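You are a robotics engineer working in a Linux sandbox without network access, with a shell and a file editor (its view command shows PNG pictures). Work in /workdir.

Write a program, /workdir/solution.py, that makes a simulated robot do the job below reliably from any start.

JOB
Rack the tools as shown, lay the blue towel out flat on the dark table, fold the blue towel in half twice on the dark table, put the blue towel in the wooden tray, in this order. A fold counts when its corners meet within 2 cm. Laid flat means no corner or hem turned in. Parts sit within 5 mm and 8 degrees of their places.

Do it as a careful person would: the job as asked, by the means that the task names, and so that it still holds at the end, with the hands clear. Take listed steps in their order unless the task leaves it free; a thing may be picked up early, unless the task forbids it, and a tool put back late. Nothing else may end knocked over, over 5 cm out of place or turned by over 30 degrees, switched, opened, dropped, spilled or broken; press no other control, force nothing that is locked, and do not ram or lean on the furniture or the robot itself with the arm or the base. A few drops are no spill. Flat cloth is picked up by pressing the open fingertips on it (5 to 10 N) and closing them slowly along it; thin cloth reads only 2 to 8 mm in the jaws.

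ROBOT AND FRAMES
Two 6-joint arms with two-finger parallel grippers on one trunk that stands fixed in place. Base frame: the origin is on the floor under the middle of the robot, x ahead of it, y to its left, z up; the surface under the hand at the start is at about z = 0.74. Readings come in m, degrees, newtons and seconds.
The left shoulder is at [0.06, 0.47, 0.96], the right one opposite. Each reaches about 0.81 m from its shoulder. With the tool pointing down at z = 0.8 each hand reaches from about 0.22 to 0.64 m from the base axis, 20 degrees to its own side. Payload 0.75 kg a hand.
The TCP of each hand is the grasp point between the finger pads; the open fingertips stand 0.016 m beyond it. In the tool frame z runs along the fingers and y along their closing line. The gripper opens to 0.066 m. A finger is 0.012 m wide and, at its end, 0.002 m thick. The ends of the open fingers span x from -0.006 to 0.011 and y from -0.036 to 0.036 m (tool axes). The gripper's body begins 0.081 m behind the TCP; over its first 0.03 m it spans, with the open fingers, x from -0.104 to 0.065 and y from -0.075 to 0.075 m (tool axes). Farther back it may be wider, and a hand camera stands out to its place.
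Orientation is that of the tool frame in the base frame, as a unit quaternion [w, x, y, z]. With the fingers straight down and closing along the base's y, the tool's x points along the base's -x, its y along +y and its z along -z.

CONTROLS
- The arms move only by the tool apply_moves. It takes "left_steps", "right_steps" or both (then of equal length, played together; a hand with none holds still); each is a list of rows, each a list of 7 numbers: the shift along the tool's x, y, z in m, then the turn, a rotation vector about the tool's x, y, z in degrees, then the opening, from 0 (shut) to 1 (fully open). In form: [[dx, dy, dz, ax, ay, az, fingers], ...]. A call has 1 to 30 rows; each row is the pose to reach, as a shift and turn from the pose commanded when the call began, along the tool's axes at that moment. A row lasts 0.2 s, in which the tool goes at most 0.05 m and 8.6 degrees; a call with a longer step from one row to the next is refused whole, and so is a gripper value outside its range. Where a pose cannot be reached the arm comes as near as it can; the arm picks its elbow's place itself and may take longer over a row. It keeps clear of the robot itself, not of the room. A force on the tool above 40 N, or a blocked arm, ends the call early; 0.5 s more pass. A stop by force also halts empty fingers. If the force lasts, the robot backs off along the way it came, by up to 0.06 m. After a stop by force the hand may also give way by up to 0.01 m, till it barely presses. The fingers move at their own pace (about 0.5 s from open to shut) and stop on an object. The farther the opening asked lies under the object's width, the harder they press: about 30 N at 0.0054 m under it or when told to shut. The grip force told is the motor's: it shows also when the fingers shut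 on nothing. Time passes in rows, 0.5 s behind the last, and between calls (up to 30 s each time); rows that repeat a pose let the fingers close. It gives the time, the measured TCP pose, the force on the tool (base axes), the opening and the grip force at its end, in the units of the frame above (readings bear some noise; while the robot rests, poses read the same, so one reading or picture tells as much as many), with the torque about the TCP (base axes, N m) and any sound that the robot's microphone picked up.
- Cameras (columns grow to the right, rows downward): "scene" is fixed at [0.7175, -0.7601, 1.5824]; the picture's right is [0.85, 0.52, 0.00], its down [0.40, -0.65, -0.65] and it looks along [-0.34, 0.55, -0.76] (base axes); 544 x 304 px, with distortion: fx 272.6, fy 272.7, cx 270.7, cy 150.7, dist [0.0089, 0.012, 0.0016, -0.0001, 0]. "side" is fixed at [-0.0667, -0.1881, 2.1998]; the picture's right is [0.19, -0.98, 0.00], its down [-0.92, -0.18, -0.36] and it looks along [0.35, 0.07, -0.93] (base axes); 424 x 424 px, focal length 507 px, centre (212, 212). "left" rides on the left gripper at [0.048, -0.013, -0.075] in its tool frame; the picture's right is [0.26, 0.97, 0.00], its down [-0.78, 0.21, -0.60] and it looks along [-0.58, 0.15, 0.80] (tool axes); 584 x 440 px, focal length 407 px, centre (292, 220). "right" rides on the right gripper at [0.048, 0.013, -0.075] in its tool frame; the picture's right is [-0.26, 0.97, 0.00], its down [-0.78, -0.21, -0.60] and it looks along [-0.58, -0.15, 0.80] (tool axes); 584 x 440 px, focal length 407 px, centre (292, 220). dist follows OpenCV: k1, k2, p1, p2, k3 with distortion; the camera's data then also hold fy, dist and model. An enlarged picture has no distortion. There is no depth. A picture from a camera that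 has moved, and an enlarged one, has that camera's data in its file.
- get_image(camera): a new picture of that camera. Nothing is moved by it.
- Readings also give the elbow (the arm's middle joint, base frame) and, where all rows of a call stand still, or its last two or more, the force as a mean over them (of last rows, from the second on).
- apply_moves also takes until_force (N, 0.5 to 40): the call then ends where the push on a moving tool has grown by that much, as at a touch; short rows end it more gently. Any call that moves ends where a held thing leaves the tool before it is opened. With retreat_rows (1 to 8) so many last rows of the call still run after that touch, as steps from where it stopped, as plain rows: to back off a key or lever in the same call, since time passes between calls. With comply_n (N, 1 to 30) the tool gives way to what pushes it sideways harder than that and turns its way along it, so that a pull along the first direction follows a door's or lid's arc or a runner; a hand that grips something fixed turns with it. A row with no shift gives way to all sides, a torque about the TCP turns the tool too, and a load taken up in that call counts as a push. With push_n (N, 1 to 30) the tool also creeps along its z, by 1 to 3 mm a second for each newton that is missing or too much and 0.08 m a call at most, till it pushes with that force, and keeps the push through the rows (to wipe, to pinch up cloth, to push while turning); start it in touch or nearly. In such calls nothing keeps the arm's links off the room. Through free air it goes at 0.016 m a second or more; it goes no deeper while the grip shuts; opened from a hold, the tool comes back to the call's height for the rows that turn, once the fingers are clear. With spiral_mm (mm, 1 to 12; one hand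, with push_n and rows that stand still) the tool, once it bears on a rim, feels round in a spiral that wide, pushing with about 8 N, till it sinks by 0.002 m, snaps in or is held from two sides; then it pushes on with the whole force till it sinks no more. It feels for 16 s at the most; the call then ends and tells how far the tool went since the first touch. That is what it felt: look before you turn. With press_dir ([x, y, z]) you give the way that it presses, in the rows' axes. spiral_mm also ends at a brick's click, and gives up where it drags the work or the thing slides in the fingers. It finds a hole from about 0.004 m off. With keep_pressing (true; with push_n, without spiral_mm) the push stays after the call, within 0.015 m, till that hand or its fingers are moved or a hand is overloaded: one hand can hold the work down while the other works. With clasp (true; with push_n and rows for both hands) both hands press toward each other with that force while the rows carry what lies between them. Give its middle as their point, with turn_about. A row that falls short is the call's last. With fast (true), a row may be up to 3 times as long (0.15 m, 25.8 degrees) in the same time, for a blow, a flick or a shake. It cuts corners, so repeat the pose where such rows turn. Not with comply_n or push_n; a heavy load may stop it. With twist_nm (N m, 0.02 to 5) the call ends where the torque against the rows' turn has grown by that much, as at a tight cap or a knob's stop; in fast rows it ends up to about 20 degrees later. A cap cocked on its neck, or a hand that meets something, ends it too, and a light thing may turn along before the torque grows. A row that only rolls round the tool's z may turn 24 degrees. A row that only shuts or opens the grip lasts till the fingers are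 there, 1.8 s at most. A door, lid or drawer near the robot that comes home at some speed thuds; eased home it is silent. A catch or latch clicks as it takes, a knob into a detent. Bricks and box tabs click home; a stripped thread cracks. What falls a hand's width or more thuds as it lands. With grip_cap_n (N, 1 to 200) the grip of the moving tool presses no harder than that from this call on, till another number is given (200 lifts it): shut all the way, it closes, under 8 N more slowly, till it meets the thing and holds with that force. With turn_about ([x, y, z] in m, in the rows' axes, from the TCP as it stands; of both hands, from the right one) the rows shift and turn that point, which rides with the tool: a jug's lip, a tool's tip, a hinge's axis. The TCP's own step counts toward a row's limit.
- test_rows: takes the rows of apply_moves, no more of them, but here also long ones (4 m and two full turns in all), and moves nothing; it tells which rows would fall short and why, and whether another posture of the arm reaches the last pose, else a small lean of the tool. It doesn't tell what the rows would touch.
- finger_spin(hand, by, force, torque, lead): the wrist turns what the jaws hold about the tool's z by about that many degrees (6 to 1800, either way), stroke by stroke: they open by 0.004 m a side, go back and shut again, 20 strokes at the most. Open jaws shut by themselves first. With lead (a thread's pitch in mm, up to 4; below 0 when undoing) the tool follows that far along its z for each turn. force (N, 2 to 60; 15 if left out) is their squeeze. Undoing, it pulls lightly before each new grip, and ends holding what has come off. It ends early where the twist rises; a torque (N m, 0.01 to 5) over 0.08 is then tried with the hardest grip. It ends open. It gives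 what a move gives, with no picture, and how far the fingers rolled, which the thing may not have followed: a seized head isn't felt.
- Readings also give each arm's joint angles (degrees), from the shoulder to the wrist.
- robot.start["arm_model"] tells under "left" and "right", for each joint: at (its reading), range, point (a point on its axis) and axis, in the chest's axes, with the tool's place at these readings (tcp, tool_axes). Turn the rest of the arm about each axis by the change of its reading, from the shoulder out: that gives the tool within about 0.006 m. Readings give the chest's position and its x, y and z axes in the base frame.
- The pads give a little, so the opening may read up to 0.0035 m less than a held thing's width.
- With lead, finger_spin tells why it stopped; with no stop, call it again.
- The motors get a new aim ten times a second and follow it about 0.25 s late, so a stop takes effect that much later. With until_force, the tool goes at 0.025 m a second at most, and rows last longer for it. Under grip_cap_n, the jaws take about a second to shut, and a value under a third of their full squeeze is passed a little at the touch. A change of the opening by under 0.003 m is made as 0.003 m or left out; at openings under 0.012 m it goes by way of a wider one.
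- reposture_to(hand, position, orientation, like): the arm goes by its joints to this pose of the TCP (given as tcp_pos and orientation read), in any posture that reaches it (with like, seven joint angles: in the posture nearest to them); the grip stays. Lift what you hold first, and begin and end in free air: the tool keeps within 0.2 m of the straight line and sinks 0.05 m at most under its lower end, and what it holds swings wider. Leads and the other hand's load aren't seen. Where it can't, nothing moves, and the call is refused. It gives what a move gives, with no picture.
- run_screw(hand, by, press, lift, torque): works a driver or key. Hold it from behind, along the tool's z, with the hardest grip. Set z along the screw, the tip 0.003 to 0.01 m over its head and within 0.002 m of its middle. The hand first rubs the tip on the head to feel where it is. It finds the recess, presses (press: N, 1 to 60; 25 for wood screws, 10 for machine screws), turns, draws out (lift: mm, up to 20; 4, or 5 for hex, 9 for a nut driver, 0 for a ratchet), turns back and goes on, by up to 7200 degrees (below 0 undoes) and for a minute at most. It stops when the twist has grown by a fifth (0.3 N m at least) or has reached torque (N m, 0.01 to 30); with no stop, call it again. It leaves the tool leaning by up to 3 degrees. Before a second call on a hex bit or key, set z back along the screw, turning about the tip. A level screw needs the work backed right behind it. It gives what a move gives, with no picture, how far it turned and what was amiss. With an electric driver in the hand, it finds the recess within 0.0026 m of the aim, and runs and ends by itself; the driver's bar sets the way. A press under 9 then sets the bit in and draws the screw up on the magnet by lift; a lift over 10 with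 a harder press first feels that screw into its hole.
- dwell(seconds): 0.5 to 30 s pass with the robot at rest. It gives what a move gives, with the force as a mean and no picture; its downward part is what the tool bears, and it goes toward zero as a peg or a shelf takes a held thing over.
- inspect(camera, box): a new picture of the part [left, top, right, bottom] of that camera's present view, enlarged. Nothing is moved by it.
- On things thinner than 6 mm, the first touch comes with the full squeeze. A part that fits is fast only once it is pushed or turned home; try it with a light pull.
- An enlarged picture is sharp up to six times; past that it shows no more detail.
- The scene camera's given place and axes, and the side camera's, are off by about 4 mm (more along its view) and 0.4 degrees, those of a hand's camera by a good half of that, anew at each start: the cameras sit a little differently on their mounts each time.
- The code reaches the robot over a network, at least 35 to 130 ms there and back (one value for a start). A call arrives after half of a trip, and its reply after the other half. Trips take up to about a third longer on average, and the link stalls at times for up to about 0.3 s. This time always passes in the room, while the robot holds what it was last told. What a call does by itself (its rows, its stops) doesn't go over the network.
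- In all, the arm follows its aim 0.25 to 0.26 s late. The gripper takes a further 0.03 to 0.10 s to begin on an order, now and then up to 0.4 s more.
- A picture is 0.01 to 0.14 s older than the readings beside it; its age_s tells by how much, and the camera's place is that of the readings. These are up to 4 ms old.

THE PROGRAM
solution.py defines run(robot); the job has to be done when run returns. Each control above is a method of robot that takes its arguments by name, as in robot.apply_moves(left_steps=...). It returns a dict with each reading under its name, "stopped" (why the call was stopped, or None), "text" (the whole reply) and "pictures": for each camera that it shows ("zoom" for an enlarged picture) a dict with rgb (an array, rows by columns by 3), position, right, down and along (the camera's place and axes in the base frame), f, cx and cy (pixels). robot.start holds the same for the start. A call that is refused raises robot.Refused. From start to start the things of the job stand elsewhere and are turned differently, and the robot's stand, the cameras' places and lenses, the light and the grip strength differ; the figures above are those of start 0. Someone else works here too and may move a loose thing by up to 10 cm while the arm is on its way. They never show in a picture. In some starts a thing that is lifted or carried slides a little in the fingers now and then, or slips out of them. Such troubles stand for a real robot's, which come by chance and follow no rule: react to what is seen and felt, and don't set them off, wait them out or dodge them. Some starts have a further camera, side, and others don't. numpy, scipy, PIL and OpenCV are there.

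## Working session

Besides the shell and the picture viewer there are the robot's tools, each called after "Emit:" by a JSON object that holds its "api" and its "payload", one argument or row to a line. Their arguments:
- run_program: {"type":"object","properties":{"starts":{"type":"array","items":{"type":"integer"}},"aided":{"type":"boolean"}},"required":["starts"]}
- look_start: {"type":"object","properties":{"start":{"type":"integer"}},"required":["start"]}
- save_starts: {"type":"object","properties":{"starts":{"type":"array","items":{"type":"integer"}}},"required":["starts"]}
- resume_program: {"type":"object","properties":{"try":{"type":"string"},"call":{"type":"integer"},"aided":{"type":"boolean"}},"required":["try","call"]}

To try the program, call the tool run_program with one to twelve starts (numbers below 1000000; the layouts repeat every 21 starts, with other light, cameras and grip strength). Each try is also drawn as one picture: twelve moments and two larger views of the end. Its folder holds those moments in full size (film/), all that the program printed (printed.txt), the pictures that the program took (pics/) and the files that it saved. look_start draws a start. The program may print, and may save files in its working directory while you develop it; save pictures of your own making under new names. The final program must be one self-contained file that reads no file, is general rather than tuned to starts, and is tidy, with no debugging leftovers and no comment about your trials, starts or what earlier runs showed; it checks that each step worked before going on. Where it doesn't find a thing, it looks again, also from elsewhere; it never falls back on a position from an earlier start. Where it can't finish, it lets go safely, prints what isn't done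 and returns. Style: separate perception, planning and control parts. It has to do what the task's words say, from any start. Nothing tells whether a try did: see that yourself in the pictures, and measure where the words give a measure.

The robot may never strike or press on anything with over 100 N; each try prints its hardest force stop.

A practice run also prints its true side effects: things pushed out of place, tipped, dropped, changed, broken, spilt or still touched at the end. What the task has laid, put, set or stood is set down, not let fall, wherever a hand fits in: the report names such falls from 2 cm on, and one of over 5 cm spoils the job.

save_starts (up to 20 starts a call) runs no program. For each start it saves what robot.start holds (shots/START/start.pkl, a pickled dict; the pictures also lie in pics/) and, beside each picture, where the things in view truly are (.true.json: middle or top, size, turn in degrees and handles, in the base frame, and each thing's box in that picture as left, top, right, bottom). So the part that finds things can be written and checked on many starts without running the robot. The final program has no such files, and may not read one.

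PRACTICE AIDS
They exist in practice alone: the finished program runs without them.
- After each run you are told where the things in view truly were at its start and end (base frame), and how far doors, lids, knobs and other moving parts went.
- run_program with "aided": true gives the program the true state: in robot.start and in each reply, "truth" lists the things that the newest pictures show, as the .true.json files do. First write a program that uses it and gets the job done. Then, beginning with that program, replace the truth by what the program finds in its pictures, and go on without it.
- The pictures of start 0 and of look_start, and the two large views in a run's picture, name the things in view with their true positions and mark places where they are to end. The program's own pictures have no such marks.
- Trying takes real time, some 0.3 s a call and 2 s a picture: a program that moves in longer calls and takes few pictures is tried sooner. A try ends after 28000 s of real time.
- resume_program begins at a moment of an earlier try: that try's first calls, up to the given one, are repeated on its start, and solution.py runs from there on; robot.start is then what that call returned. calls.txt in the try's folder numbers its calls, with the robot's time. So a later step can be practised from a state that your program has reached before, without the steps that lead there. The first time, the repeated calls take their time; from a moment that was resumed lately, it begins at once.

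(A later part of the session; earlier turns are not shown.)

```bash
cd /workdir; cat src/m_control.py
```

```text
# ======================================================================================
# Control: moving the arms
# ======================================================================================

NO_CAP = 200.0  # the grip cap that leaves the full squeeze
SLACK = np.array([0.07, 0.65, 0.33, 0.2, 0.12, 0.08])  # how far each joint's friction lets it trail its command, either way
JOINT_STIFFNESS = 4.0  # N m a degree
TOOL_STIFFNESS = 800.0  # N a metre, upward


class Arm:
    """What is known of one arm: its model, the joint angles last commanded and the latest readings."""

    def __init__(self, hand, start):
        self.hand = hand
        self.model = ArmModel(hand, start)
        self.take_readings(start)
        self.command = self.joints
        self.command_known = True
        self.slack = np.zeros(6)
        self.grip = self.width

    def take_readings(self, reply):
        w, x, y, z = reply[self.hand + "_orientation"]
        self.read = Pose(np.array(reply[self.hand + "_tcp_pos"]), Rotation.from_quat([x, y, z, w]).as_matrix())
        self.angles = [float(angle) for angle in reply[self.hand + "_joint angles"]]
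        self.force = np.array(reply.get(self.hand + "_mean force", reply[self.hand + "_force"]))
        self.width = reply[self.hand + "_gripper_width"]
        self.squeeze = reply[self.hand + "_finger_force"]

    @property
    def joints(self):
        return self.model.true_joints(self.read, self.angles)

    @property
    def command(self):
        """The true joint angles that the arm would have without the sag and friction of its joints."""
        return self._sent + self.model.errors[:6]

    @command.setter
    def command(self, q):
        self._sent = q - self.model.errors[:6]

    @property
    def pose(self):
        """Where the tool truly is."""
        return self.model.forward(self.joints)

    @property
    def aim(self):
        return self.model.forward(self.command)

    @property
    def fingertip(self):
        return self.pose.p + self.pose.R @ FINGERTIP

    def allowing_for_lag(self, target):
        """The aim that brings the tool to the target if it keeps its present lag."""
        pose, aim = self.pose, self.aim
        return Pose(target.p + aim.p - pose.p, aim.R @ pose.R.T @ target.R)

    def take_commands(self, path):
        for step in np.diff(np.vstack([self.command, path]), axis=0):
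            self.slack = np.clip(self.slack + step, -SLACK, SLACK)
        self.command = path[-1]

    def leading(self, target):
        """Commands that take up the joints' slack at once and then lead the tool straight to the target."""
        path = self.model.straight(self.joints, target)
        way = path[-1] - self.joints
        return path + self.command - self.joints + np.where(np.abs(way) > 0.06, np.sign(way) * SLACK - self.slack, 0.0)

    def give_under(self, force):
        """How far the commands have to run ahead of the joints for a push of this force straight down."""
        heights = self.model.forward(self.joints + 0.01 * np.vstack([np.zeros(6), np.eye(6)])).p[:, 2]
        return force * (heights[0] - heights[1:]) / np.radians(0.01) / JOINT_STIFFNESS

    def rows(self, path, grips):
        p, R = self.model.forward(self._sent)
        poses = self.model.forward(path - self.model.errors[:6])
        shifts, turns = (poses.p - p) @ R, to_rotvec(R.T @ poses.R)
        return np.column_stack([shifts, turns, np.clip(grips / MAX_OPENING, 0.0, 1.0)]).tolist()


def eased(count):
    """Fractions of a way for so many rows, with a gentle start and end."""
    speed = np.minimum(np.minimum(np.arange(count) + 1, count - np.arange(count)), 2.5)
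    return np.cumsum(speed) / speed.sum()


def resampled(path, fractions):
    return np.stack([np.interp(fractions, np.linspace(0.0, 1.0, len(path)), column) for column in path.T], -1)


class Body:
    """Both arms and the cameras. All poses and angles are true ones; the readings' errors are dealt with here."""

    ROW_TIME = 0.2

    def __init__(self, robot):
        self.robot = robot
        self.room = Room()
        self.arms = {hand: Arm(hand, robot.start) for hand in HANDS}
        self.models = {hand: arm.model for hand, arm in self.arms.items()}
        self.planners = {hand: Planner(self.arms[hand], self.arms[OTHER[hand]], self.room) for hand in HANDS}
        self.fixed_cameras = [name for name in robot.start["pictures"] if name not in HANDS]
        self.reply = robot.start

    def _call(self, name, **arguments):
        self.reply = getattr(self.robot, name)(**arguments)
        for arm in self.arms.values():
            arm.take_readings(self.reply)

    def look(self, camera):
        """A new view, with the robot's own parts marked as blocked."""
        picture = self.robot.get_image(camera=camera)["pictures"][camera]
        view = View(picture, self.models[camera], self.arms[camera].width) if camera in HANDS else View(picture)
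        for hand, arm in self.arms.items():
            if hand != camera:
                view.hide_balls(*arm.model.balls(arm.joints, arm.width))
        return view

    def wait(self, seconds):
        self._call("dwell", seconds=seconds)

    def play(self, rows, grips=None, **how):
        """Run rows of joint angles, the same number for each hand. Returns whether all of them were run."""
        count = len(next(iter(rows.values())))
        grips = {hand: np.broadcast_to((grips or {}).get(hand, self.arms[hand].grip), count) for hand in rows}
        for part in np.array_split(np.arange(count), -(-count // 30)):
            steps = {hand + "_steps": self.arms[hand].rows(rows[hand][part], grips[hand][part]) for hand in rows}
            self._call("apply_moves", **steps, **how)
            cut_short = bool(self.reply["stopped"]) or any("out of reach" in key for key in self.reply)
            for hand in rows:
                arm = self.arms[hand]
                arm.grip = float(grips[hand][part[-1]])
                arm.take_commands(rows[hand][part])
                if cut_short:
                    arm.command, arm.command_known = arm.joints, False
                elif "push_n" in how:
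                    aim = arm.aim
                    way = aim.R @ how.get("press_dir", (0.0, 0.0, 1.0))
                    crept = way * ((arm.pose.p - aim.p) @ way + 0.003)
                    arm.command, arm.command_known = arm.model.inverse(Pose(aim.p + crept, aim.R)), False
            if cut_short:
                return False
        return True

    def follow(self, paths, speed=0.2, hold=0, grips=None, **how):
        """Lead the hands along their paths in step, at this speed at the most, and stay for some rows."""
        fine = np.linspace(0.0, 1.0, 129)
        costs = np.full(128, 1e-4)
        for hand, path in paths.items():
            q = resampled(path, fine)
            p, R = self.models[hand].forward(q)
            costs = np.max([costs, length(np.diff(p, axis=0)) / (speed * self.ROW_TIME), np.abs(np.diff(q, axis=0)).max(1) / 12.0,
                            length(to_rotvec(np.swapaxes(R[:-1], 1, 2) @ R[1:])) / 7.8], 0)
        count = int(np.ceil(costs.sum()))
        while np.diff(eased(count), prepend=0.0).max() * costs.sum() > 1.0:
            count += 1
        stations = np.interp(np.append(eased(count), [1.0] * hold) * costs.sum(), np.append(0.0, np.cumsum(costs)), fine)
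        return self.play({hand: resampled(path, stations) for hand, path in paths.items()}, grips, **how)

    def glide(self, goals, speed=0.2, hold=0, grips=None):
        """Go straight to these postures."""
        paths = {hand: self.models[hand].glide(self.arms[hand].command, goal) for hand, goal in goals.items()}
        return self.follow(paths, speed, hold, grips)

    def travel(self, goals, speed=0.2, hold=0, grips=None, gap=0.03, **how):
        """Go to these postures by free routes; both arms at once if they keep clear of each other that way."""
        for hand in goals:
            self.regain_command(hand)
        if len(goals) == 2:
            paths = {hand: self.planners[hand].route(goal, gap, other=False, **how) for hand, goal in goals.items()}
            apart = [self.planners["left"].clearance(paths["left"], other=other, **how) for other in (paths["right"], False)]
            if (apart[0] >= np.minimum(apart[1], min(apart[0][0], apart[0][-1], 0.03))).all():
                return self.follow(paths, speed, hold, grips)
        order = sorted(goals, key=lambda hand: -self.planners[hand].clearance(goals[hand], **how))
        return all([self.follow({hand: self.planners[hand].route(goals[hand], gap, **how)}, speed, hold, grips) for hand in order])

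    def shift(self, aims, speed=0.1, hold=0, grips=None, **how):
        """Move the aims straight to poses nearby."""
        paths = {hand: self.models[hand].straight(self.arms[hand].command, aim) for hand, aim in aims.items()}
        for hand, path in paths.items():
            if np.abs(np.diff(path, axis=0)).max() > 20.0:
                paths[hand] = self.models[hand].glide(self.arms[hand].command, path[-1])
        return self.follow(paths, speed, hold, grips, **how)

    def lift(self, hands, height, speed=0.1, **how):
        """Raise the hands by this height, or by as much of it as their joints allow."""
        aims = {}
        for hand in hands:
            arm = self.arms[hand]
            ease = arm.model.ease(arm.model.straight(arm.command, raised(arm.aim, height)))
            aims[hand] = raised(arm.aim, height * np.cumprod(ease[1:] > min(ease[0], 0.0) - 1.0).mean())
        return self.shift(aims, speed, **how)

    def settle(self, targets, speed=0.08, **how):
        """Move so that the tools, not just their aims, come to the targets."""
        return self.shift({hand: self.arms[hand].allowing_for_lag(t) for hand, t in targets.items()}, speed, 1, **how)

    def steer(self, hand, target, speed=0.08):
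        """Bring the tool straight to a target nearby, as exactly as the joints' friction allows."""
        return self.follow({hand: self.arms[hand].leading(target)}, speed, 1)

    def home_in(self, hand, target, heights, tolerance=0.0008):
        """Come down over the target by these heights, leaving out the later ones once the tool is plumb over it."""
        for count, height in enumerate(heights):
            if count < 2 or length((self.arms[hand].pose.p - target.p)[:2]) > tolerance:
                self.steer(hand, raised(target, height))
                miss(self, hand, raised(target, height))  #DEV

    def sink(self, hand, goal, force):
        """Go plumb down to the goal, pushing with up to this force or till something clicks, and ease off again.

        Returns how far over the goal the tool stays, and whether there was a click.
        """
        arm, step, push, blocked, click = self.arms[hand], 0.005, 0.0, False, False
        for _ in range(25):
            height = arm.pose.p[2] - goal.p[2]
            if click or push >= force or height < -0.003:
                break
            if blocked:
                plumb = arm.model.inverse(raised(goal, height)) - arm.joints
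                went = self.follow({hand: np.array([arm.command, arm.command + plumb + arm.give_under(4.0)])}, 0.08, 1)
            else:
                went = self.steer(hand, raised(goal, height - step))
            sunk = height - (arm.pose.p[2] - goal.p[2])
            push = max(push + (4.0 if blocked else TOOL_STIFFNESS * step) - TOOL_STIFFNESS * sunk, 0.0) if went else 0.0
            blocked, click = push > 2.5, "snap" in (self.reply.get("heard") or "")
            miss(self, hand, goal, 'push %.0f' % push)  #DEV
            if not went:
                break
        if push > 0.0:
            self.follow({hand: np.array([arm.command, arm.command - arm.give_under(push)])}, 0.08, 1)
            miss(self, hand, goal, 'eased')  #DEV
        return arm.pose.p[2] - goal.p[2], click

    def set_grips(self, grips, rows=1, **how):
        """Open or shut the fingers evenly over so many rows, the arms at rest."""
        t = np.arange(1, rows + 1) / rows
        ramps = {hand: self.arms[hand].grip + t * (grip - self.arms[hand].grip) for hand, grip in grips.items()}
        return self.play({hand: np.tile(self.arms[hand].command, (rows, 1)) for hand in grips}, ramps, **how)

    def pushing(self, hands, force, way=-UP):
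        """What a call needs to push with this force: one hand this way, two hands each along its fingers."""
        first, *others = hands
        return {"push_n": force} if others else {"push_n": force, "press_dir": (self.arms[first].aim.R.T @ way).tolist()}

    def press(self, hands, force, rows, way=-UP, **how):
        """Creep on till the tools push with that force."""
        return self.set_grips({hand: self.arms[hand].grip for hand in hands}, rows, **self.pushing(hands, force, way), **how)

    def regain_command(self, hand):
        """In free air, give the arm an absolute pose again after a call that ended at an unknown one."""
        arm = self.arms[hand]
        if not arm.command_known:
            pose = raised(arm.read, 0.008)
            x, y, z, w = Rotation.from_matrix(pose.R).as_quat()
            try:
                self._call("reposture_to", hand=hand, position=pose.p.tolist(), orientation=[w, x, y, z], like=arm.angles)
            except self.robot.Refused:
                return
            arm.command, arm.command_known = arm.model.inverse(pose) + arm.model.errors[:6], True
```

```bash
cd /workdir; cat src/q_rack.py src/i_rack_plan.py
```

```text
# ======================================================================================
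# Control: racking the tools
# ======================================================================================

class Hold:
    """A part in a hand. Its pose in the tool frame follows the changes that the hand's pictures show."""

    def __init__(self, name, hand, held, view):
        self.name, self.hand, self.held = name, hand, held
        self.shape, self.pivot = SHAPES[name], PARTS[name].pivot
        self.seen = align_held(self.shape, held, self.pivot, view, 0.0015)

    def update(self, view):
        before = self.seen.pose
        self.seen = max((align_held(self.shape, before, self.pivot, view, slide) for slide in (0.001, 0.004)), key=lambda found: found.fit)
        R = self.seen.pose.R @ before.R.T
        self.held = within(Pose(self.seen.pose.p - R @ before.p, R), self.held)


class Racking:
    """Brings the parts to their seats one by one."""

    def __init__(self, body, things):
        self.body, self.arms, self.planners = body, body.arms, body.planners
        self.things, self.poses = things, things.poses
        self.racked = []

    def check_grip(self, hand, name):
        if not 0.55 * PARTS[name].width < self.arms[hand].width < PARTS[name].width + 0.006:
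            raise Slip

    def hover(self, hand, tool, opening):
        self.body.travel({hand: self.body.models[hand].inverse(tool)}, hold=2, grips={hand: opening}, gap=0.02,
                         opening=max(opening, self.arms[hand].width))

    def rise(self, hand, height):
        """Go plumb up, as far as the joints allow of this height."""
        arm = self.arms[hand]
        ease = arm.model.ease(arm.model.straight(arm.joints, raised(arm.pose, height)))
        self.body.steer(hand, raised(arm.pose, height * np.cumprod(ease[1:] > min(ease[0], 0.0) - 1.0).mean()))

    def sight(self, name, view, shift):
        """Note the standing thing's place afresh from this view."""
        found = align_standing(SHAPES[name], self.poses[name], [view], shift)
        note('sight', name, round(found.fit, 2), (found.pose.p - self.poses[name].p) * 1e3)  #DEV
        if found.fit < LEAST_FIT[name]:
            raise Slip
        self.things.put(name, found.pose)

    def review(self, hold):
        """Look how the part lies in the fingers now. Returns the view, with the part marked as blocking it."""
        self.check_grip(hold.hand, hold.name)
        view = self.body.look(hold.hand)
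        was = hold.held  #DEV
        hold.update(view)
        now = hold.held; note('held %.2f' % hold.seen.fit, ((now.p + now.R @ hold.pivot - was.p - was.R @ hold.pivot) * 1e3).round(1), to_rotvec(now.R @ was.R.T).round(1), told(self.body, hold.name, within(view.tool, now)))  #DEV
        self.planners[hold.hand].load = load_of(hold.name, hold.held)
        view.hide(outline_of(hold.shape, within(view.tool, hold.held)), 3)
        return view

    def pick(self, name, move):
        """Take the part from where it stands, and lift it."""
        hand, part, arm = move.hand, PARTS[name], self.arms[move.hand]

        def grasp():
            return tool_for(name, self.poses[name], move.held, move.pick_spin)

        self.hover(hand, raised(grasp(), HOVER + 0.01), opening_for(name, 0.010))
        self.sight(name, self.body.look(hand), 0.004)
        self.body.steer(hand, raised(grasp(), 0.032))
        self.sight(name, self.body.look(hand), 0.002)
        for height in (0.022, 0.010, 0.0):
            self.body.steer(hand, raised(grasp(), height))
            miss(self.body, hand, raised(grasp(), height))  #DEV
        self.body.set_grips({hand: part.width + 0.002}, grip_cap_n=NO_CAP)
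        self.body.set_grips({hand: 0.0})
        self.check_grip(hand, name)
        held = relative(arm.pose, self.poses[name])
        hold = Hold(name, hand, Pose(held.p - [0.0, (held.p + held.R @ part.pivot)[1], 0.0], held.R), self.body.look(hand))
        note('gripped %.4f fit %.2f' % (arm.width, hold.seen.fit), ((hold.seen.pose.p + hold.seen.pose.R @ part.pivot - hold.held.p - hold.held.R @ part.pivot) * 1e3).round(1), told(self.body, name, within(arm.pose, hold.held)))  #DEV
        self.things.forget(name)
        self.rise(hand, HOVER)
        return hold

    def follow_stand(self, view):
        """Note the stand's place afresh, with what is in it, if the view shows it clearly."""
        for name in self.racked:
            view.hide(outline_of(SHAPES[name], self.poses[name]), 3)
        before = self.poses["stand"]
        found = align_standing(SHAPES["stand"], before, [view], 0.0012)
        note('stand %.2f' % found.fit, ((found.pose.p - before.p) * 1e3).round(1), told(self.body, 'stand', found.pose))  #DEV
        if found.fit > 0.8 and length(found.pose.p - before.p) < 0.003:
            for name in ["stand"] + self.racked:
                self.things.put(name, within(found.pose, relative(before, self.poses[name])))

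    def insert(self, hold):
        """Bring the held part over its seat, and down into it. Returns whether it has gone home."""
        name, hand, part = hold.name, hold.hand, PARTS[hold.name]
        spin, cost = placing_spin(self.planners[hand], name, seat_of(name, self.poses), hold.held)

        def home():
            return tool_for(name, seat_of(name, self.poses), hold.held, spin)

        self.hover(hand, raised(home(), part.depth + 0.035), 0.0)
        self.follow_stand(self.review(hold))
        self.body.steer(hand, raised(home(), part.depth + 0.018))
        self.follow_stand(self.review(hold))
        self.body.home_in(hand, raised(home(), part.depth), (0.011, 0.007, 0.005, 0.004, 0.003))
        self.body.look(hand); note('above', offset(self.body, name))  #DEV
        left, click = self.body.sink(hand, home(), 26.0 if part.clicks else 6.0)
        self.body.look(hand); note('in %.1f' % (left * 1e3), click, offset(self.body, name))  #DEV
        return click or left < 0.0035

    def let_go(self, hold):
        self.planners[hold.hand].load = np.zeros((0, 4))
        self.body.set_grips({hold.hand: opening_for(hold.name, 0.006)})
        self.rise(hold.hand, HOVER + 0.01)

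    def check(self, name, hand):
        seat = seat_of(name, self.poses)
        view = self.body.look(hand)
        found = align_standing(SHAPES[name], seat, [view], 0.002)
        note('check %.2f' % found.fit, ((found.pose.p - seat.p) * 1e3).round(1), told(self.body, name, found.pose), 'SEAT', seated(self.body, name))  #DEV
        self.things.put(name, found.pose)
        self.racked.append(name)

    def rack(self, name):
        for _ in range(4):
            near = self.poses[name].p
            move = plan_move(self.planners, name, self.poses[name], seat_of(name, self.poses))
            if move is None:
                raise Trouble("the %s cannot be brought to its place" % name)
            note('== RACK', name, move.hand, move.pick_spin, move.place_spin, round(move.cost, 1), 'tilt %.0f' % np.degrees(np.arccos(-move.held.R[2, 2])))  #DEV
            try:
                hold = self.pick(name, move)
                self.review(hold)
                for _ in range(3):
                    if self.insert(hold):
                        break
                    note('NOT HOME')  #DEV
                    self.rise(move.hand, PARTS[name].depth + 0.03)
                else:
                    raise Trouble("the %s does not go into its place" % name)
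                self.let_go(hold)
                return self.check(name, move.hand)
            except Slip:
                note('SLIP', traceback.format_exc().split('\n')[-5].strip(), self.arms[move.hand].width, self.body.robot.truth.get(NAMES[name]))  #DEV
                self.planners[move.hand].load = np.zeros((0, 4))
                if not self.things.relocate(name, near):
                    raise Trouble("the %s is not found" % name)


# ======================================================================================
# Planning: taking and placing the tools
# ======================================================================================

# How a part is held: its pivot (own frame) lies on the tool's z, so far beyond the TCP. It may turn about the free axis.
# It ends on its support, with its origin so high over that one's, after going down by the depth from where it first fits in.
Part = namedtuple("Part", "pivot beyond width free_axis support height depth clicks")
PARTS = {  # in the leaflet's order
    "shaker": Part((0.0, 0.0, 0.093), 0.0, 0.060, 2, "stand", HOLE_FLOOR, STAND_TOP - HOLE_FLOOR, False),
    "strainer": Part((0.0, 0.0, 0.0425), 0.009, 0.031, 2, "shaker", 0.090, 0.008, True),
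    "cap": Part((0.0, 0.0, 0.0135), 0.009, 0.035, 2, "strainer", 0.0345, 0.0135, True),
    "jigger": Part((0.0, 0.0, 0.069), 0.0, 0.043, 2, "stand", HOLE_FLOOR, STAND_TOP - HOLE_FLOOR, False),
    "muddler": Part((0.0, 0.0, 0.137), 0.0, 0.025, 2, "stand", HOLE_FLOOR, STAND_TOP - HOLE_FLOOR, False),
    "spoon": Part((-0.005, 0.0, SHAFT_Z), 0.011, SHAFT_WIDTH, 0, "stand", FORK_SADDLE - REST_TOP, FORK_TOP - FORK_SADDLE, False),
}
STACK = ("stand", "shaker", "strainer", "cap")
HOVER = 0.045

Move = namedtuple("Move", "hand held pick_spin place_spin cost")


def seat_of(name, poses):
    """Where the part is to end, given where its support is."""
    part = PARTS[name]
    support = poses[part.support]
    place = HOLES[name][:2] if name in HOLES else (0.0, FORK_Y if name == "spoon" else 0.0)
    return within(support, Pose(at_height(place, part.height), np.eye(3)))


def opening_for(name, spare):
    return min(PARTS[name].width + 2 * spare, MAX_OPENING)


def tool_for(name, pose, held, spin):
    """The tool pose at which the part, held so, has this pose but for the spin about its free axis."""
    part = PARTS[name]
    R = pose.R @ turn(part.free_axis, spin) @ held.R.T
    return Pose(pose.p + pose.R @ part.pivot - R @ (held.p + held.R @ part.pivot), R)


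def load_of(name, held):
    """Balls in the tool frame that cover the held part."""
    shape = SHAPES[name]
    if PARTS[name].free_axis == 2:
        balls = np.array([(0.0, 0.0, z, shape.radius_at(z) + 0.003) for z in np.linspace(0.008, shape.height - 0.008, 6)])
    else:
        balls = np.array([(x, 0.0, SHAFT_Z, 0.012) for x in np.linspace(-0.085, 0.085, 9)])
    return np.column_stack([held.p + balls[:, :3] @ held.R.T, balls[:, 3]])


def ways_to_hold(name):
    """Poses that the part may have in the tool frame, each with a cost."""
    part = PARTS[name]
    for tilt, flip in product(np.arange(-24.0, 55.0, 6.0), (0.0,) if part.free_axis == 2 else (0.0, 180.0)):
        R = attitude(flip, tilt).T
        yield Pose(part.beyond * UP - R @ part.pivot, R), abs(tilt) / 20


def best_spin(planner, name, pose, held, spare, rise, ignore):
    """The spin at which the hand has most room and ease at the pose and up to so high over it, and its cost."""
    spins = np.arange(-180.0, 180.0, 7.5) if PARTS[name].free_axis == 2 else np.arange(-24.0, 25.0, 4.0)
    tools = tool_for(name, pose, held, spins)
    q, ease = planner.usable(Pose(tools.p + np.linspace(0.0, rise, 3)[:, None, None] * UP, np.broadcast_to(tools.R, (3,) + tools.R.shape)))
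    gap = planner.clearance(q, opening_for(name, spare), ignore, touch_table=True, other=False).min(0)
    ease, bend = ease.min(0), planner.model.bend(q).min(0)
    cost = (np.maximum(0.02 - gap, 0.0) / 0.008) ** 2 + (np.maximum(50.0 - bend, 0.0) / 15) ** 2
    cost += 0.15 * np.maximum(12.0 - ease, 0.0) + np.abs(q[0, :, 5]) / 200
    cost += np.abs(spins) / 10 * (PARTS[name].free_axis != 2) + np.where((gap < 0.002) | (ease < 0.0), np.inf, 0.0)
    return spins[np.argmin(cost)], cost.min()


def below(name):
    """The part and what it is stacked on: the hand comes close to these by design."""
    return STACK[1:STACK.index(name) + 1] if name in STACK else (name,)


def placing_spin(planner, name, seat, held):
    return best_spin(planner, name, seat, held, 0.006, HOVER, below(name))


def plan_move(planners, name, start, seat):
    """The best way for one hand to bring the part from its start to the seat; None if there is none."""
    moves = []
    for (hand, planner), (held, cost) in product(planners.items(), ways_to_hold(name)):
        place_spin, placing = placing_spin(planner, name, seat, held)
        if np.isfinite(placing):
            pick_spin, picking = best_spin(planner, name, start, held, 0.010, HOVER, below(name))
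            moves.append(Move(hand, held, pick_spin, place_spin, cost + placing + picking))
    return min((move for move in moves if np.isfinite(move.cost)), key=lambda move: move.cost, default=None)
```

```bash
cd /workdir; cat src/g_planning.py src/p_survey.py src/c_things.py
```

```text
# ======================================================================================
# Planning: free space, postures and routes
# ======================================================================================

class Solid:
    """An upright block with rounded edges; with no half sizes it is a cylinder."""

    def __init__(self, centre, top, half=(0.0, 0.0), yaw=0.0, radius=0.0):
        self.centre, self.top, self.half = np.array(centre[:2], float), top, np.array(half)
        self.axes, self.radius = turn(2, yaw)[:2, :2], radius

    def rim(self):
        return self.centre + (square_rim(9) * 2.0 * self.half) @ self.axes.T

    def ground_distance(self, points):
        return box_distance((points[..., :2] - self.centre) @ self.axes, self.half) - self.radius

    def distance(self, points):
        aside, above = self.ground_distance(points), points[..., 2] - self.top
        return np.hypot(np.maximum(aside, 0.0), np.maximum(above, 0.0)) + np.minimum(np.maximum(aside, above), 0.0)


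class Room:
    """The things that the arms have to keep clear of, by name."""

    def __init__(self):
        self.solids = {"base plate": [Solid((0.0, 0.0), 0.835, (0.185, 0.61))]}
        self.wall_y = 0.65

    def distance(self, points, ignore=()):
        nearest = self.wall_y - points[..., 1]
        for name, solids in self.solids.items():
            for solid in solids if name not in ignore else ():
                nearest = np.minimum(nearest, solid.distance(points))
        return nearest

    def crowding(self, centre, way, half, margin, over=TABLE_Z):
        """A cost for rectangles on the table: 1 for each thing above that height that they just touch, 0 beyond the margin."""
        cost = 0.0
        for name, solids in self.solids.items():
            for solid in solids if name != "base plate" else ():
                if solid.top > over:
                    offsets = solid.rim() - centre[:, None]
                    local = np.stack([(offsets * axis[:, None]).sum(-1) for axis in (way, across(way))], -1)
                    cost += (np.maximum(margin - box_distance(local, half).min(-1) + solid.radius, 0.0) / margin) ** 2
        return cost


SAG = 0.015  # how far under its path a travelling hand may hang

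Choice = namedtuple("Choice", "index posture cost")


class Planner:
    """Chooses postures and routes for one arm. Postures are true joint angles, paths are arrays of them."""

    FINGERS = 2 * len(FINGER_BALLS)

    def __init__(self, arm, other_arm, room):
        self.arm, self.model, self.other_arm, self.room = arm, arm.model, other_arm, room
        self.load = np.zeros((0, 4))

    def clearance(self, q, opening=None, ignore=(), touch_table=False, other=None, sag=0.0):
        """The least gap between the arm, with its load, and anything else, if it passes over the things lower by the sag.

        The other arm counts at its present posture, at the one given, or with other=False not at all.
        """
        centres, radii = self.model.balls(q, self.arm.grip if opening is None else opening)
        above_table = centres[..., 2] - radii - TABLE_Z
        gaps = np.minimum(self.room.distance(centres - sag * UP, ignore) - radii, 1.0)
        first = self.FINGERS if touch_table else 0
        gaps = np.minimum(gaps.min(-1), above_table[..., first:].min(-1))
        if len(self.load):
            tool = self.model.forward(q)
            load = tool.p[..., None, :] + self.load[:, :3] @ np.swapaxes(tool.R, -1, -2)
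            gaps = np.minimum(gaps, (self.room.distance(load - sag * UP, ignore) - self.load[:, 3]).min(-1))
        if other is not False:
            gaps = np.minimum(gaps, self.gap_to_other(q, self.other_arm.joints if other is None else other))
        return gaps

    def gap_to_other(self, q, other):
        centres, radii = self.model.balls(q, self.arm.grip)
        theirs, their_radii = self.other_arm.model.balls(other, self.other_arm.grip)
        squares = (centres ** 2).sum(-1)[..., None] + (theirs ** 2).sum(-1)[..., None, :] - 2.0 * centres @ np.swapaxes(theirs, -1, -2)
        return (np.sqrt(np.abs(squares)) - radii[:, None] - their_radii).min((-1, -2)) - 0.012

    def usable(self, poses):
        """Postures for the poses, and their ease; a nearly straight wrist counts as uneasy."""
        q = self.model.inverse(poses)
        return q, np.minimum(self.model.ease(q), np.abs(q[..., 4]) - 10.0)

    def ranked(self, poses, cost, gap=0.03, most=1, **how):
        """The cheapest of the poses that the arm reaches with room to spare."""
        q, ease = self.usable(poses)
        cost = cost + 0.1 * np.maximum(12.0 - ease, 0.0)
        order, free = np.array([i for i in np.argsort(cost) if ease[i] > 0], int), []
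        for part in np.array_split(order, len(order) // 60 + 1):
            if len(free) < most:
                free += list(part[self.clearance(q[part], **how) >= gap])
        return [Choice(i, q[i], cost[i]) for i in free[:most]]

    def choose(self, poses, cost, gap=0.03, **how):
        return next(iter(self.ranked(poses, cost, gap, **how)), None)

    def is_smooth(self, path):
        ease = self.model.ease(path)
        return ease.min() > min(ease[0], 0.0) - 3.0 and np.abs(np.diff(path, axis=0)).max() < 20.0

    def route(self, goal, gap=0.03, **how):
        """A path to the goal posture: straight if that is free, else over the things or round by the shoulder."""
        start = self.arm.command
        a, b = self.model.forward(start).p, self.model.forward(goal).p
        t = np.linspace(0.0, 1.0, 2 * PATH_POINTS)
        ends = np.minimum(self.clearance(np.array([start, goal]), sag=SAG, **how), gap) - 0.004
        best = None
        for height, inward in ((0.0, 0.0), (0.95, 0.0), (1.02, 0.0), (1.10, 0.0), (1.02, 0.1), (1.10, 0.15), (1.2, 0.1)):
            up_a, up_b = (at_height(p, max(p[2], height)) for p in (a, b))
            middle = (up_a + up_b) / 2
            corners = np.array([a, up_a, middle + inward * at_height(unit((self.model.shoulder - middle)[:2]), 0.0), up_b, b])
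            along = np.append(0.0, np.cumsum(length(np.diff(corners, axis=0)) + 1e-5))
            points = np.stack([np.interp(t * along[-1], along, c) for c in corners.T], -1)
            turning = np.clip((t * along[-1] - 0.6 * along[1]) / (0.4 * along[3] + 0.6 * (along[4] - along[1])), 0.0, 1.0)
            path = self.model.glide(start, goal, points, turning)
            if not self.is_smooth(path):
                path = np.linspace(start, goal, len(t))
            needed = np.minimum(gap - 0.004, np.minimum(ends[0] + 0.25 * length(points - a), ends[1] + 0.25 * length(points - b)))
            spare = (self.clearance(path, sag=SAG, **how) - needed).min()
            if spare >= 0:
                return path
            if best is None or spare > best[0]:
                best = spare, path
        if best is None or best[0] < -0.6 * gap:
            raise Trouble("the %s arm finds no free way" % self.arm.hand)
        return best[1]

    def viewpoint(self, target, distance, pitch=15.0, yaw=None, avoid=()):
        """A posture that shows the target about so; sights near those to avoid cost more. None if out of reach."""
        heading = self.model.heading(target)
        yaws, pitches, distances = options(heading + np.arange(-120, 121, 15), np.arange(-5, 61, 5), np.array([0.85, 1.0, 1.2]) * distance)
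        poses = self.model.looking_at(target, yaws, pitches, distances)
        cost = np.abs(pitches - pitch) / 12 + np.abs(distances / distance - 1.0) * 3 + np.abs(wrap(yaws - (heading if yaw is None else yaw))) / 90
        sights = unit(poses.p + poses.R @ self.model.mount.p - target)
        for place in avoid:
            cost += 6.0 * np.maximum(1.0 - length(sights - unit(place - target)) / 0.45, 0.0)
        found = self.choose(poses, cost, gap=0.04, opening=MAX_OPENING)
        return None if found is None else found[1]


def choose_together(planners, choices, gap=0.012):
    """One of its choices for each hand: the cheapest that keep the arms apart. None if there are none."""
    if not all(choices.values()):
        return None
    if len(choices) == 1:
        return {hand: ranking[0] for hand, ranking in choices.items()}
    pairs = sorted(product(choices["left"], choices["right"]), key=lambda pair: pair[0].cost + pair[1].cost)
    for first in range(0, len(pairs), 100):
        part = pairs[first:first + 100]
        apart = planners["left"].gap_to_other(*(np.array([choice.posture for choice in side]) for side in zip(*part))) >= gap
        if apart.any():
            return dict(zip(HANDS, part[np.argmax(apart)]))
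    return None


# ======================================================================================
# Control: first look round
# ======================================================================================

# Views for the calibration and the first search: spot on the table (y toward the hand's own
# side), yaw (toward that side), pitch, distance and lean.
SURVEY = (((0.46, 0.06), -55.0, 32.0, 0.42, 0.0),
          ((0.47, 0.16), -100.0, 18.0, 0.38, 10.0),
          ((0.42, 0.36), -120.0, 12.0, 0.38, -10.0),
          ((0.58, 0.26), -25.0, 28.0, 0.40, 12.0),
          ((0.38, 0.22), -20.0, 2.0, 0.34, -12.0),
          ((0.45, 0.44), 35.0, 15.0, 0.38, 0.0),
          ((0.55, 0.46), 0.0, 26.0, 0.40, -12.0),
          ((0.38, 0.50), -15.0, 10.0, 0.42, 0.0),
          ((0.38, 0.48), -85.0, 10.0, 0.42, 0.0))


def survey(body):
    """Look over the table with both hands and calibrate the arms on those views."""
    views = []
    for (x, y), yaw, pitch, distance, lean in SURVEY:
        goals = {hand: model.inverse(model.looking_at((x, SIDE[hand] * y, TABLE_Z), SIDE[hand] * yaw, pitch, distance, SIDE[hand] * lean))
                 for hand, model in body.models.items()}
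        body.glide(goals, hold=2, grips=dict.fromkeys(HANDS, MAX_OPENING))
        views += [body.look(hand) for hand in HANDS]
    matches = calibrate(body.models, views)
    body.room.wall_y = free_width(views)
    return views, matches


# Where on the table each thing is sought at first, as two corners, and the least fit by which it counts as seen.
TOOL_AREA = ((0.27, -0.15), (0.72, 0.66))
AREAS = dict(dict.fromkeys(SHAPES, TOOL_AREA), leaflet=((0.60, -0.20), (0.95, 0.60)), tray=((0.30, -0.65), (0.72, -0.05)))
LEAST_FIT = dict(dict.fromkeys(SHAPES, 0.5), stand=0.7, strainer=0.42)


class Things:
    """Where the rigid things are, as last seen; the room's solids follow."""

    def __init__(self, body):
        self.body, self.poses = body, {}

    def put(self, name, pose):
        self.poses[name] = pose
        self.body.room.solids[name] = solids_of(SHAPES[name], pose)

    def forget(self, name):
        self.poses.pop(name, None)
        self.body.room.solids.pop(name, None)

    def view_of(self, target, distance, pitch=15.0, avoid=(), hands=HANDS):
        """A view from the nearer hand that can take it, or None."""
        for hand in sorted(hands, key=lambda hand: length(target - self.body.models[hand].shoulder)):
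            planner = self.body.planners[hand]
            goal = planner.viewpoint(target, distance, pitch, avoid=avoid)
            if goal is not None:
                self.body.travel({hand: goal}, hold=2, grips=None if len(planner.load) else {hand: MAX_OPENING})
                return self.body.look(hand)
        return None

    def seek(self, name, views, area):
        """Whether the views show the thing standing in that area; if so, its pose is noted."""
        taken = [solid for other, solids in self.body.room.solids.items() if other != name for solid in solids]
        found = find(SHAPES[name], views, *area, taken)
        note('seek', name, found and (round(found.fit, 2), found.pose.p))  #DEV
        if found is None or found.fit < LEAST_FIT[name]:
            return False
        self.put(name, found.pose)
        return True

    def search(self, names, views):
        """Find these things in the views, and look for the missing ones from further places. Returns those not found."""
        missing = [name for name in names if not self.seek(name, views, AREAS[name])]
        for pitch, along, out in product((25.0, 8.0), (0.75, 0.5, 0.25), (0.15, 0.7)):
            if not missing:
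                break
            low, high = np.array(AREAS[missing[0]])
            view = self.view_of(at_height(low + (out, along) * (high - low), TABLE_Z), 0.36, pitch)
            views = views + [view] * (view is not None)
            missing = [name for name in missing if not (view and any(self.seek(name, some, AREAS[name]) for some in ([view], views)))]
        return missing

    def relocate(self, name, near):
        """Whether a thing that is not where it was is found again: round this place at first, else anywhere."""
        self.forget(name)
        self.body.room.solids[name] = [Solid(near, TABLE_Z + SHAPES[name].height, radius=0.1 + SHAPES[name].reach)]
        views = []
        for pitch in (12.0, 28.0):
            view = self.view_of(at_height(near, TABLE_Z), 0.36, pitch, [view.pose.p for view in views])
            views += [view] * (view is not None)
        return (bool(views) and self.seek(name, views, (near[:2] - 0.14, near[:2] + 0.14))) or not self.search([name], views)


# ======================================================================================
# Perception: what the rigid things look like
# ======================================================================================

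def line(a, b, spacing=0.005):
    """Points along a straight edge, each followed by the edge's direction."""
    a, b = np.array(a, float), np.array(b, float)
    count = max(int(length(b - a) / spacing), 1)
    return np.hstack([a + (np.arange(count)[:, None] + 0.5) / count * (b - a), np.tile(unit(b - a), (count, 1))])


def oval(centre, radii, spacing=0.003):
    """Points round a level ellipse, each followed by its direction there."""
    spokes = direction(np.linspace(0.0, 360.0, max(int(2 * np.pi * np.mean(radii) / spacing), 12), endpoint=False))
    return np.hstack([centre + at_height(spokes * radii, 0.0), at_height(unit(across(spokes) * radii), 0.0)])


def frame(half, z, spacing=0.005):
    """The four edges of a level rectangle round the origin."""
    corners = at_height(np.array([[1, 1], [-1, 1], [-1, -1], [1, -1]]) * half, z)
    return np.vstack([line(a, b, spacing) for a, b in zip(corners, np.roll(corners, 1, 0))])


class Shape:
    """A thing's edges in its own frame, whose origin is under its middle on the table.

    It fills the blocks (x, y, half length, half width, rounding, height) and may stand at any yaw within the range.
    """

    def __init__(self, edges, blocks, yaws=(0.0, 360.0), red_spot=None):
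        self.edges, self.blocks, self.yaws, self.red_spot = edges, blocks, yaws, red_spot
        self.level_edges = edges[np.abs(edges[:, 5]) < 1e-6]
        self.reach = length(edges[:, :2]).max()
        self.height = max(block[5] for block in blocks)

    def contour(self, eye):
        return self.edges


class TurnedShape(Shape):
    """A thing that is round about its upright axis. Its profile (radius, height) runs from the foot upward."""

    def __init__(self, profile, lid_rings=()):
        self.profile = np.array(profile)
        rising = self.profile[:np.argmax(self.profile[:, 1]) + 1]
        self.levels = np.linspace(0.0, rising[-1, 1], 40)
        self.radii = np.interp(self.levels, rising[:, 1], rising[:, 0])
        self.radius, self.foot_radius = self.profile[:, 0].max(), self.profile[0, 0]
        self.normals = -across(unit(np.diff(self.profile, axis=0, prepend=[[0.0, 0.0]])))
        self.rings = [oval((0.0, 0.0, z), (r, r)) for r, z in self.profile[:-1]]
        self.lid = [oval((0.0, 0.0, rising[-1, 1]), (r, r)) for r in lid_rings]
        blocks = [(0.0, 0.0, 0.0, 0.0, r, z) for n, (r, z) in enumerate(rising) if r >= rising[n:, 0].max()]
        super().__init__(np.vstack(self.rings + self.lid), blocks, yaws=(0.0, 0.0))

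    def radius_at(self, z):
        return np.interp(z, self.levels, self.radii)

    def contour(self, eye):
        """The outline and the sharp rims that show from this place."""
        parts = list(self.lid)
        for ring, start, end, before, normal in zip(self.rings, self.profile, self.profile[1:], self.normals, self.normals[1:]):
            outward = ring[:, :2] @ eye[:2] / start[0] - start[0]
            facing = [n[0] * outward + n[1] * (eye[2] - start[1]) > 0 for n in (before, normal)]
            parts.append(ring[facing[0] | facing[1] if before @ normal < 0.75 else facing[0] != facing[1]])
            lever, grazing = normal[0] * length(eye[:2]), normal @ start - normal[1] * eye[2]
            if abs(grazing) < lever:
                for side in (-1.0, 1.0):
                    spoke = direction(bearing(eye) + side * np.degrees(np.arccos(grazing / lever)))
                    parts.append(line(at_height(start[0] * spoke, start[1]), at_height(end[0] * spoke, end[1]), 0.003))
        edges = np.vstack(parts)
        points = edges[:, None, :3]
        share = (self.levels - points[..., 2]) / (eye[2] - points[..., 2] + 1e-9)
        sights = points[..., :2] + share[..., None] * (eye[:2] - points[..., :2])
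        return edges[~((share > 0.003) & (share < 1.0) & (length(sights) < self.radii - 0.0008) & (points[..., 2] < self.height)).any(1)]


STAND_HALF, STAND_TOP, HOLE_FLOOR = np.array([0.100, 0.048]), 0.032, 0.008
HOLES = {"shaker": (-0.062, 0.012, 0.0276), "jigger": (0.012, 0.012, 0.0202), "muddler": (0.072, 0.012, 0.0162)}
FORKS, FORK_Y, FORK_SADDLE, FORK_TOP = (-0.045, 0.035), -0.036, 0.044, 0.053
REST_TOP, SHAFT_THICKNESS, SHAFT_WIDTH = 0.016, 0.003, 0.006
SHAFT_Z = REST_TOP + SHAFT_THICKNESS / 2
KNOB = np.array([-0.086, 0.0, SHAFT_Z])

SHAPES = {
    "stand": Shape(np.vstack([frame(STAND_HALF, STAND_TOP)] + [oval((x, y, STAND_TOP), (r, r)) for x, y, r in HOLES.values()]),
                   [(0.0, 0.0, *STAND_HALF, 0.0, STAND_TOP)] + [(x, FORK_Y, 0.004, 0.010, 0.0, FORK_TOP) for x in FORKS]),
    "shaker": TurnedShape([(0.0244, 0.0), (0.0302, 0.098), (0.0288, 0.098), (0.0287, 0.096)]),
    "strainer": TurnedShape([(0.0317, 0.0), (0.0317, 0.011), (0.0282, 0.020), (0.023, 0.029), (0.0154, 0.0334), (0.0154, 0.048), (0.0, 0.048)],
                            lid_rings=(0.0083, 0.0112)),
    "jigger": TurnedShape([(0.0187, 0.0), (0.012, 0.031), (0.0218, 0.073), (0.0207, 0.073), (0.0203, 0.071)]),
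    "muddler": TurnedShape([(0.015, 0.0), (0.0147, 0.035), (0.0093, 0.084), (0.0126, 0.140), (0.0112, 0.147), (0.006, 0.152), (0.0, 0.152)]),
    "spoon": Shape(np.vstack([line((-0.079, y, REST_TOP + 0.0025), (0.061, y, REST_TOP + 0.0025)) for y in (-0.003, 0.003)]
                             + [oval(KNOB, (0.0076, 0.0058), 0.0015), oval((0.0775, 0.0, SHAFT_Z), (0.017, 0.012), 0.002)]),
                   [(0.0, 0.0, 0.094, 0.013, 0.0, 0.023)], red_spot=KNOB),
    "cap": TurnedShape([(0.0174, 0.0), (0.0174, 0.0185), (0.0151, 0.0228), (0.0, 0.0228)]),
    "leaflet": Shape(np.vstack([line((-0.21, y, z), (0.21, y, z), 0.01) for y, z in ((-0.096, 0.002), (0.0, 0.265))]
                               + [line((x, -0.096, 0.002), (x, 0.0, 0.265), 0.01) for x in (-0.21, 0.21)]),
                     [(0.0, 0.0, 0.215, 0.098 - 0.36 * z, 0.0, z + 0.033) for z in np.arange(8) * 0.033], yaws=(-150.0, -30.0)),
    "tray": Shape(np.vstack([frame((0.125, 0.100), 0.030, 0.008), frame((0.119, 0.094), 0.030, 0.008)]),
                  [(0.0, 0.0, 0.125, 0.100, 0.0, 0.030)], yaws=(0.0, 180.0)),
}
```

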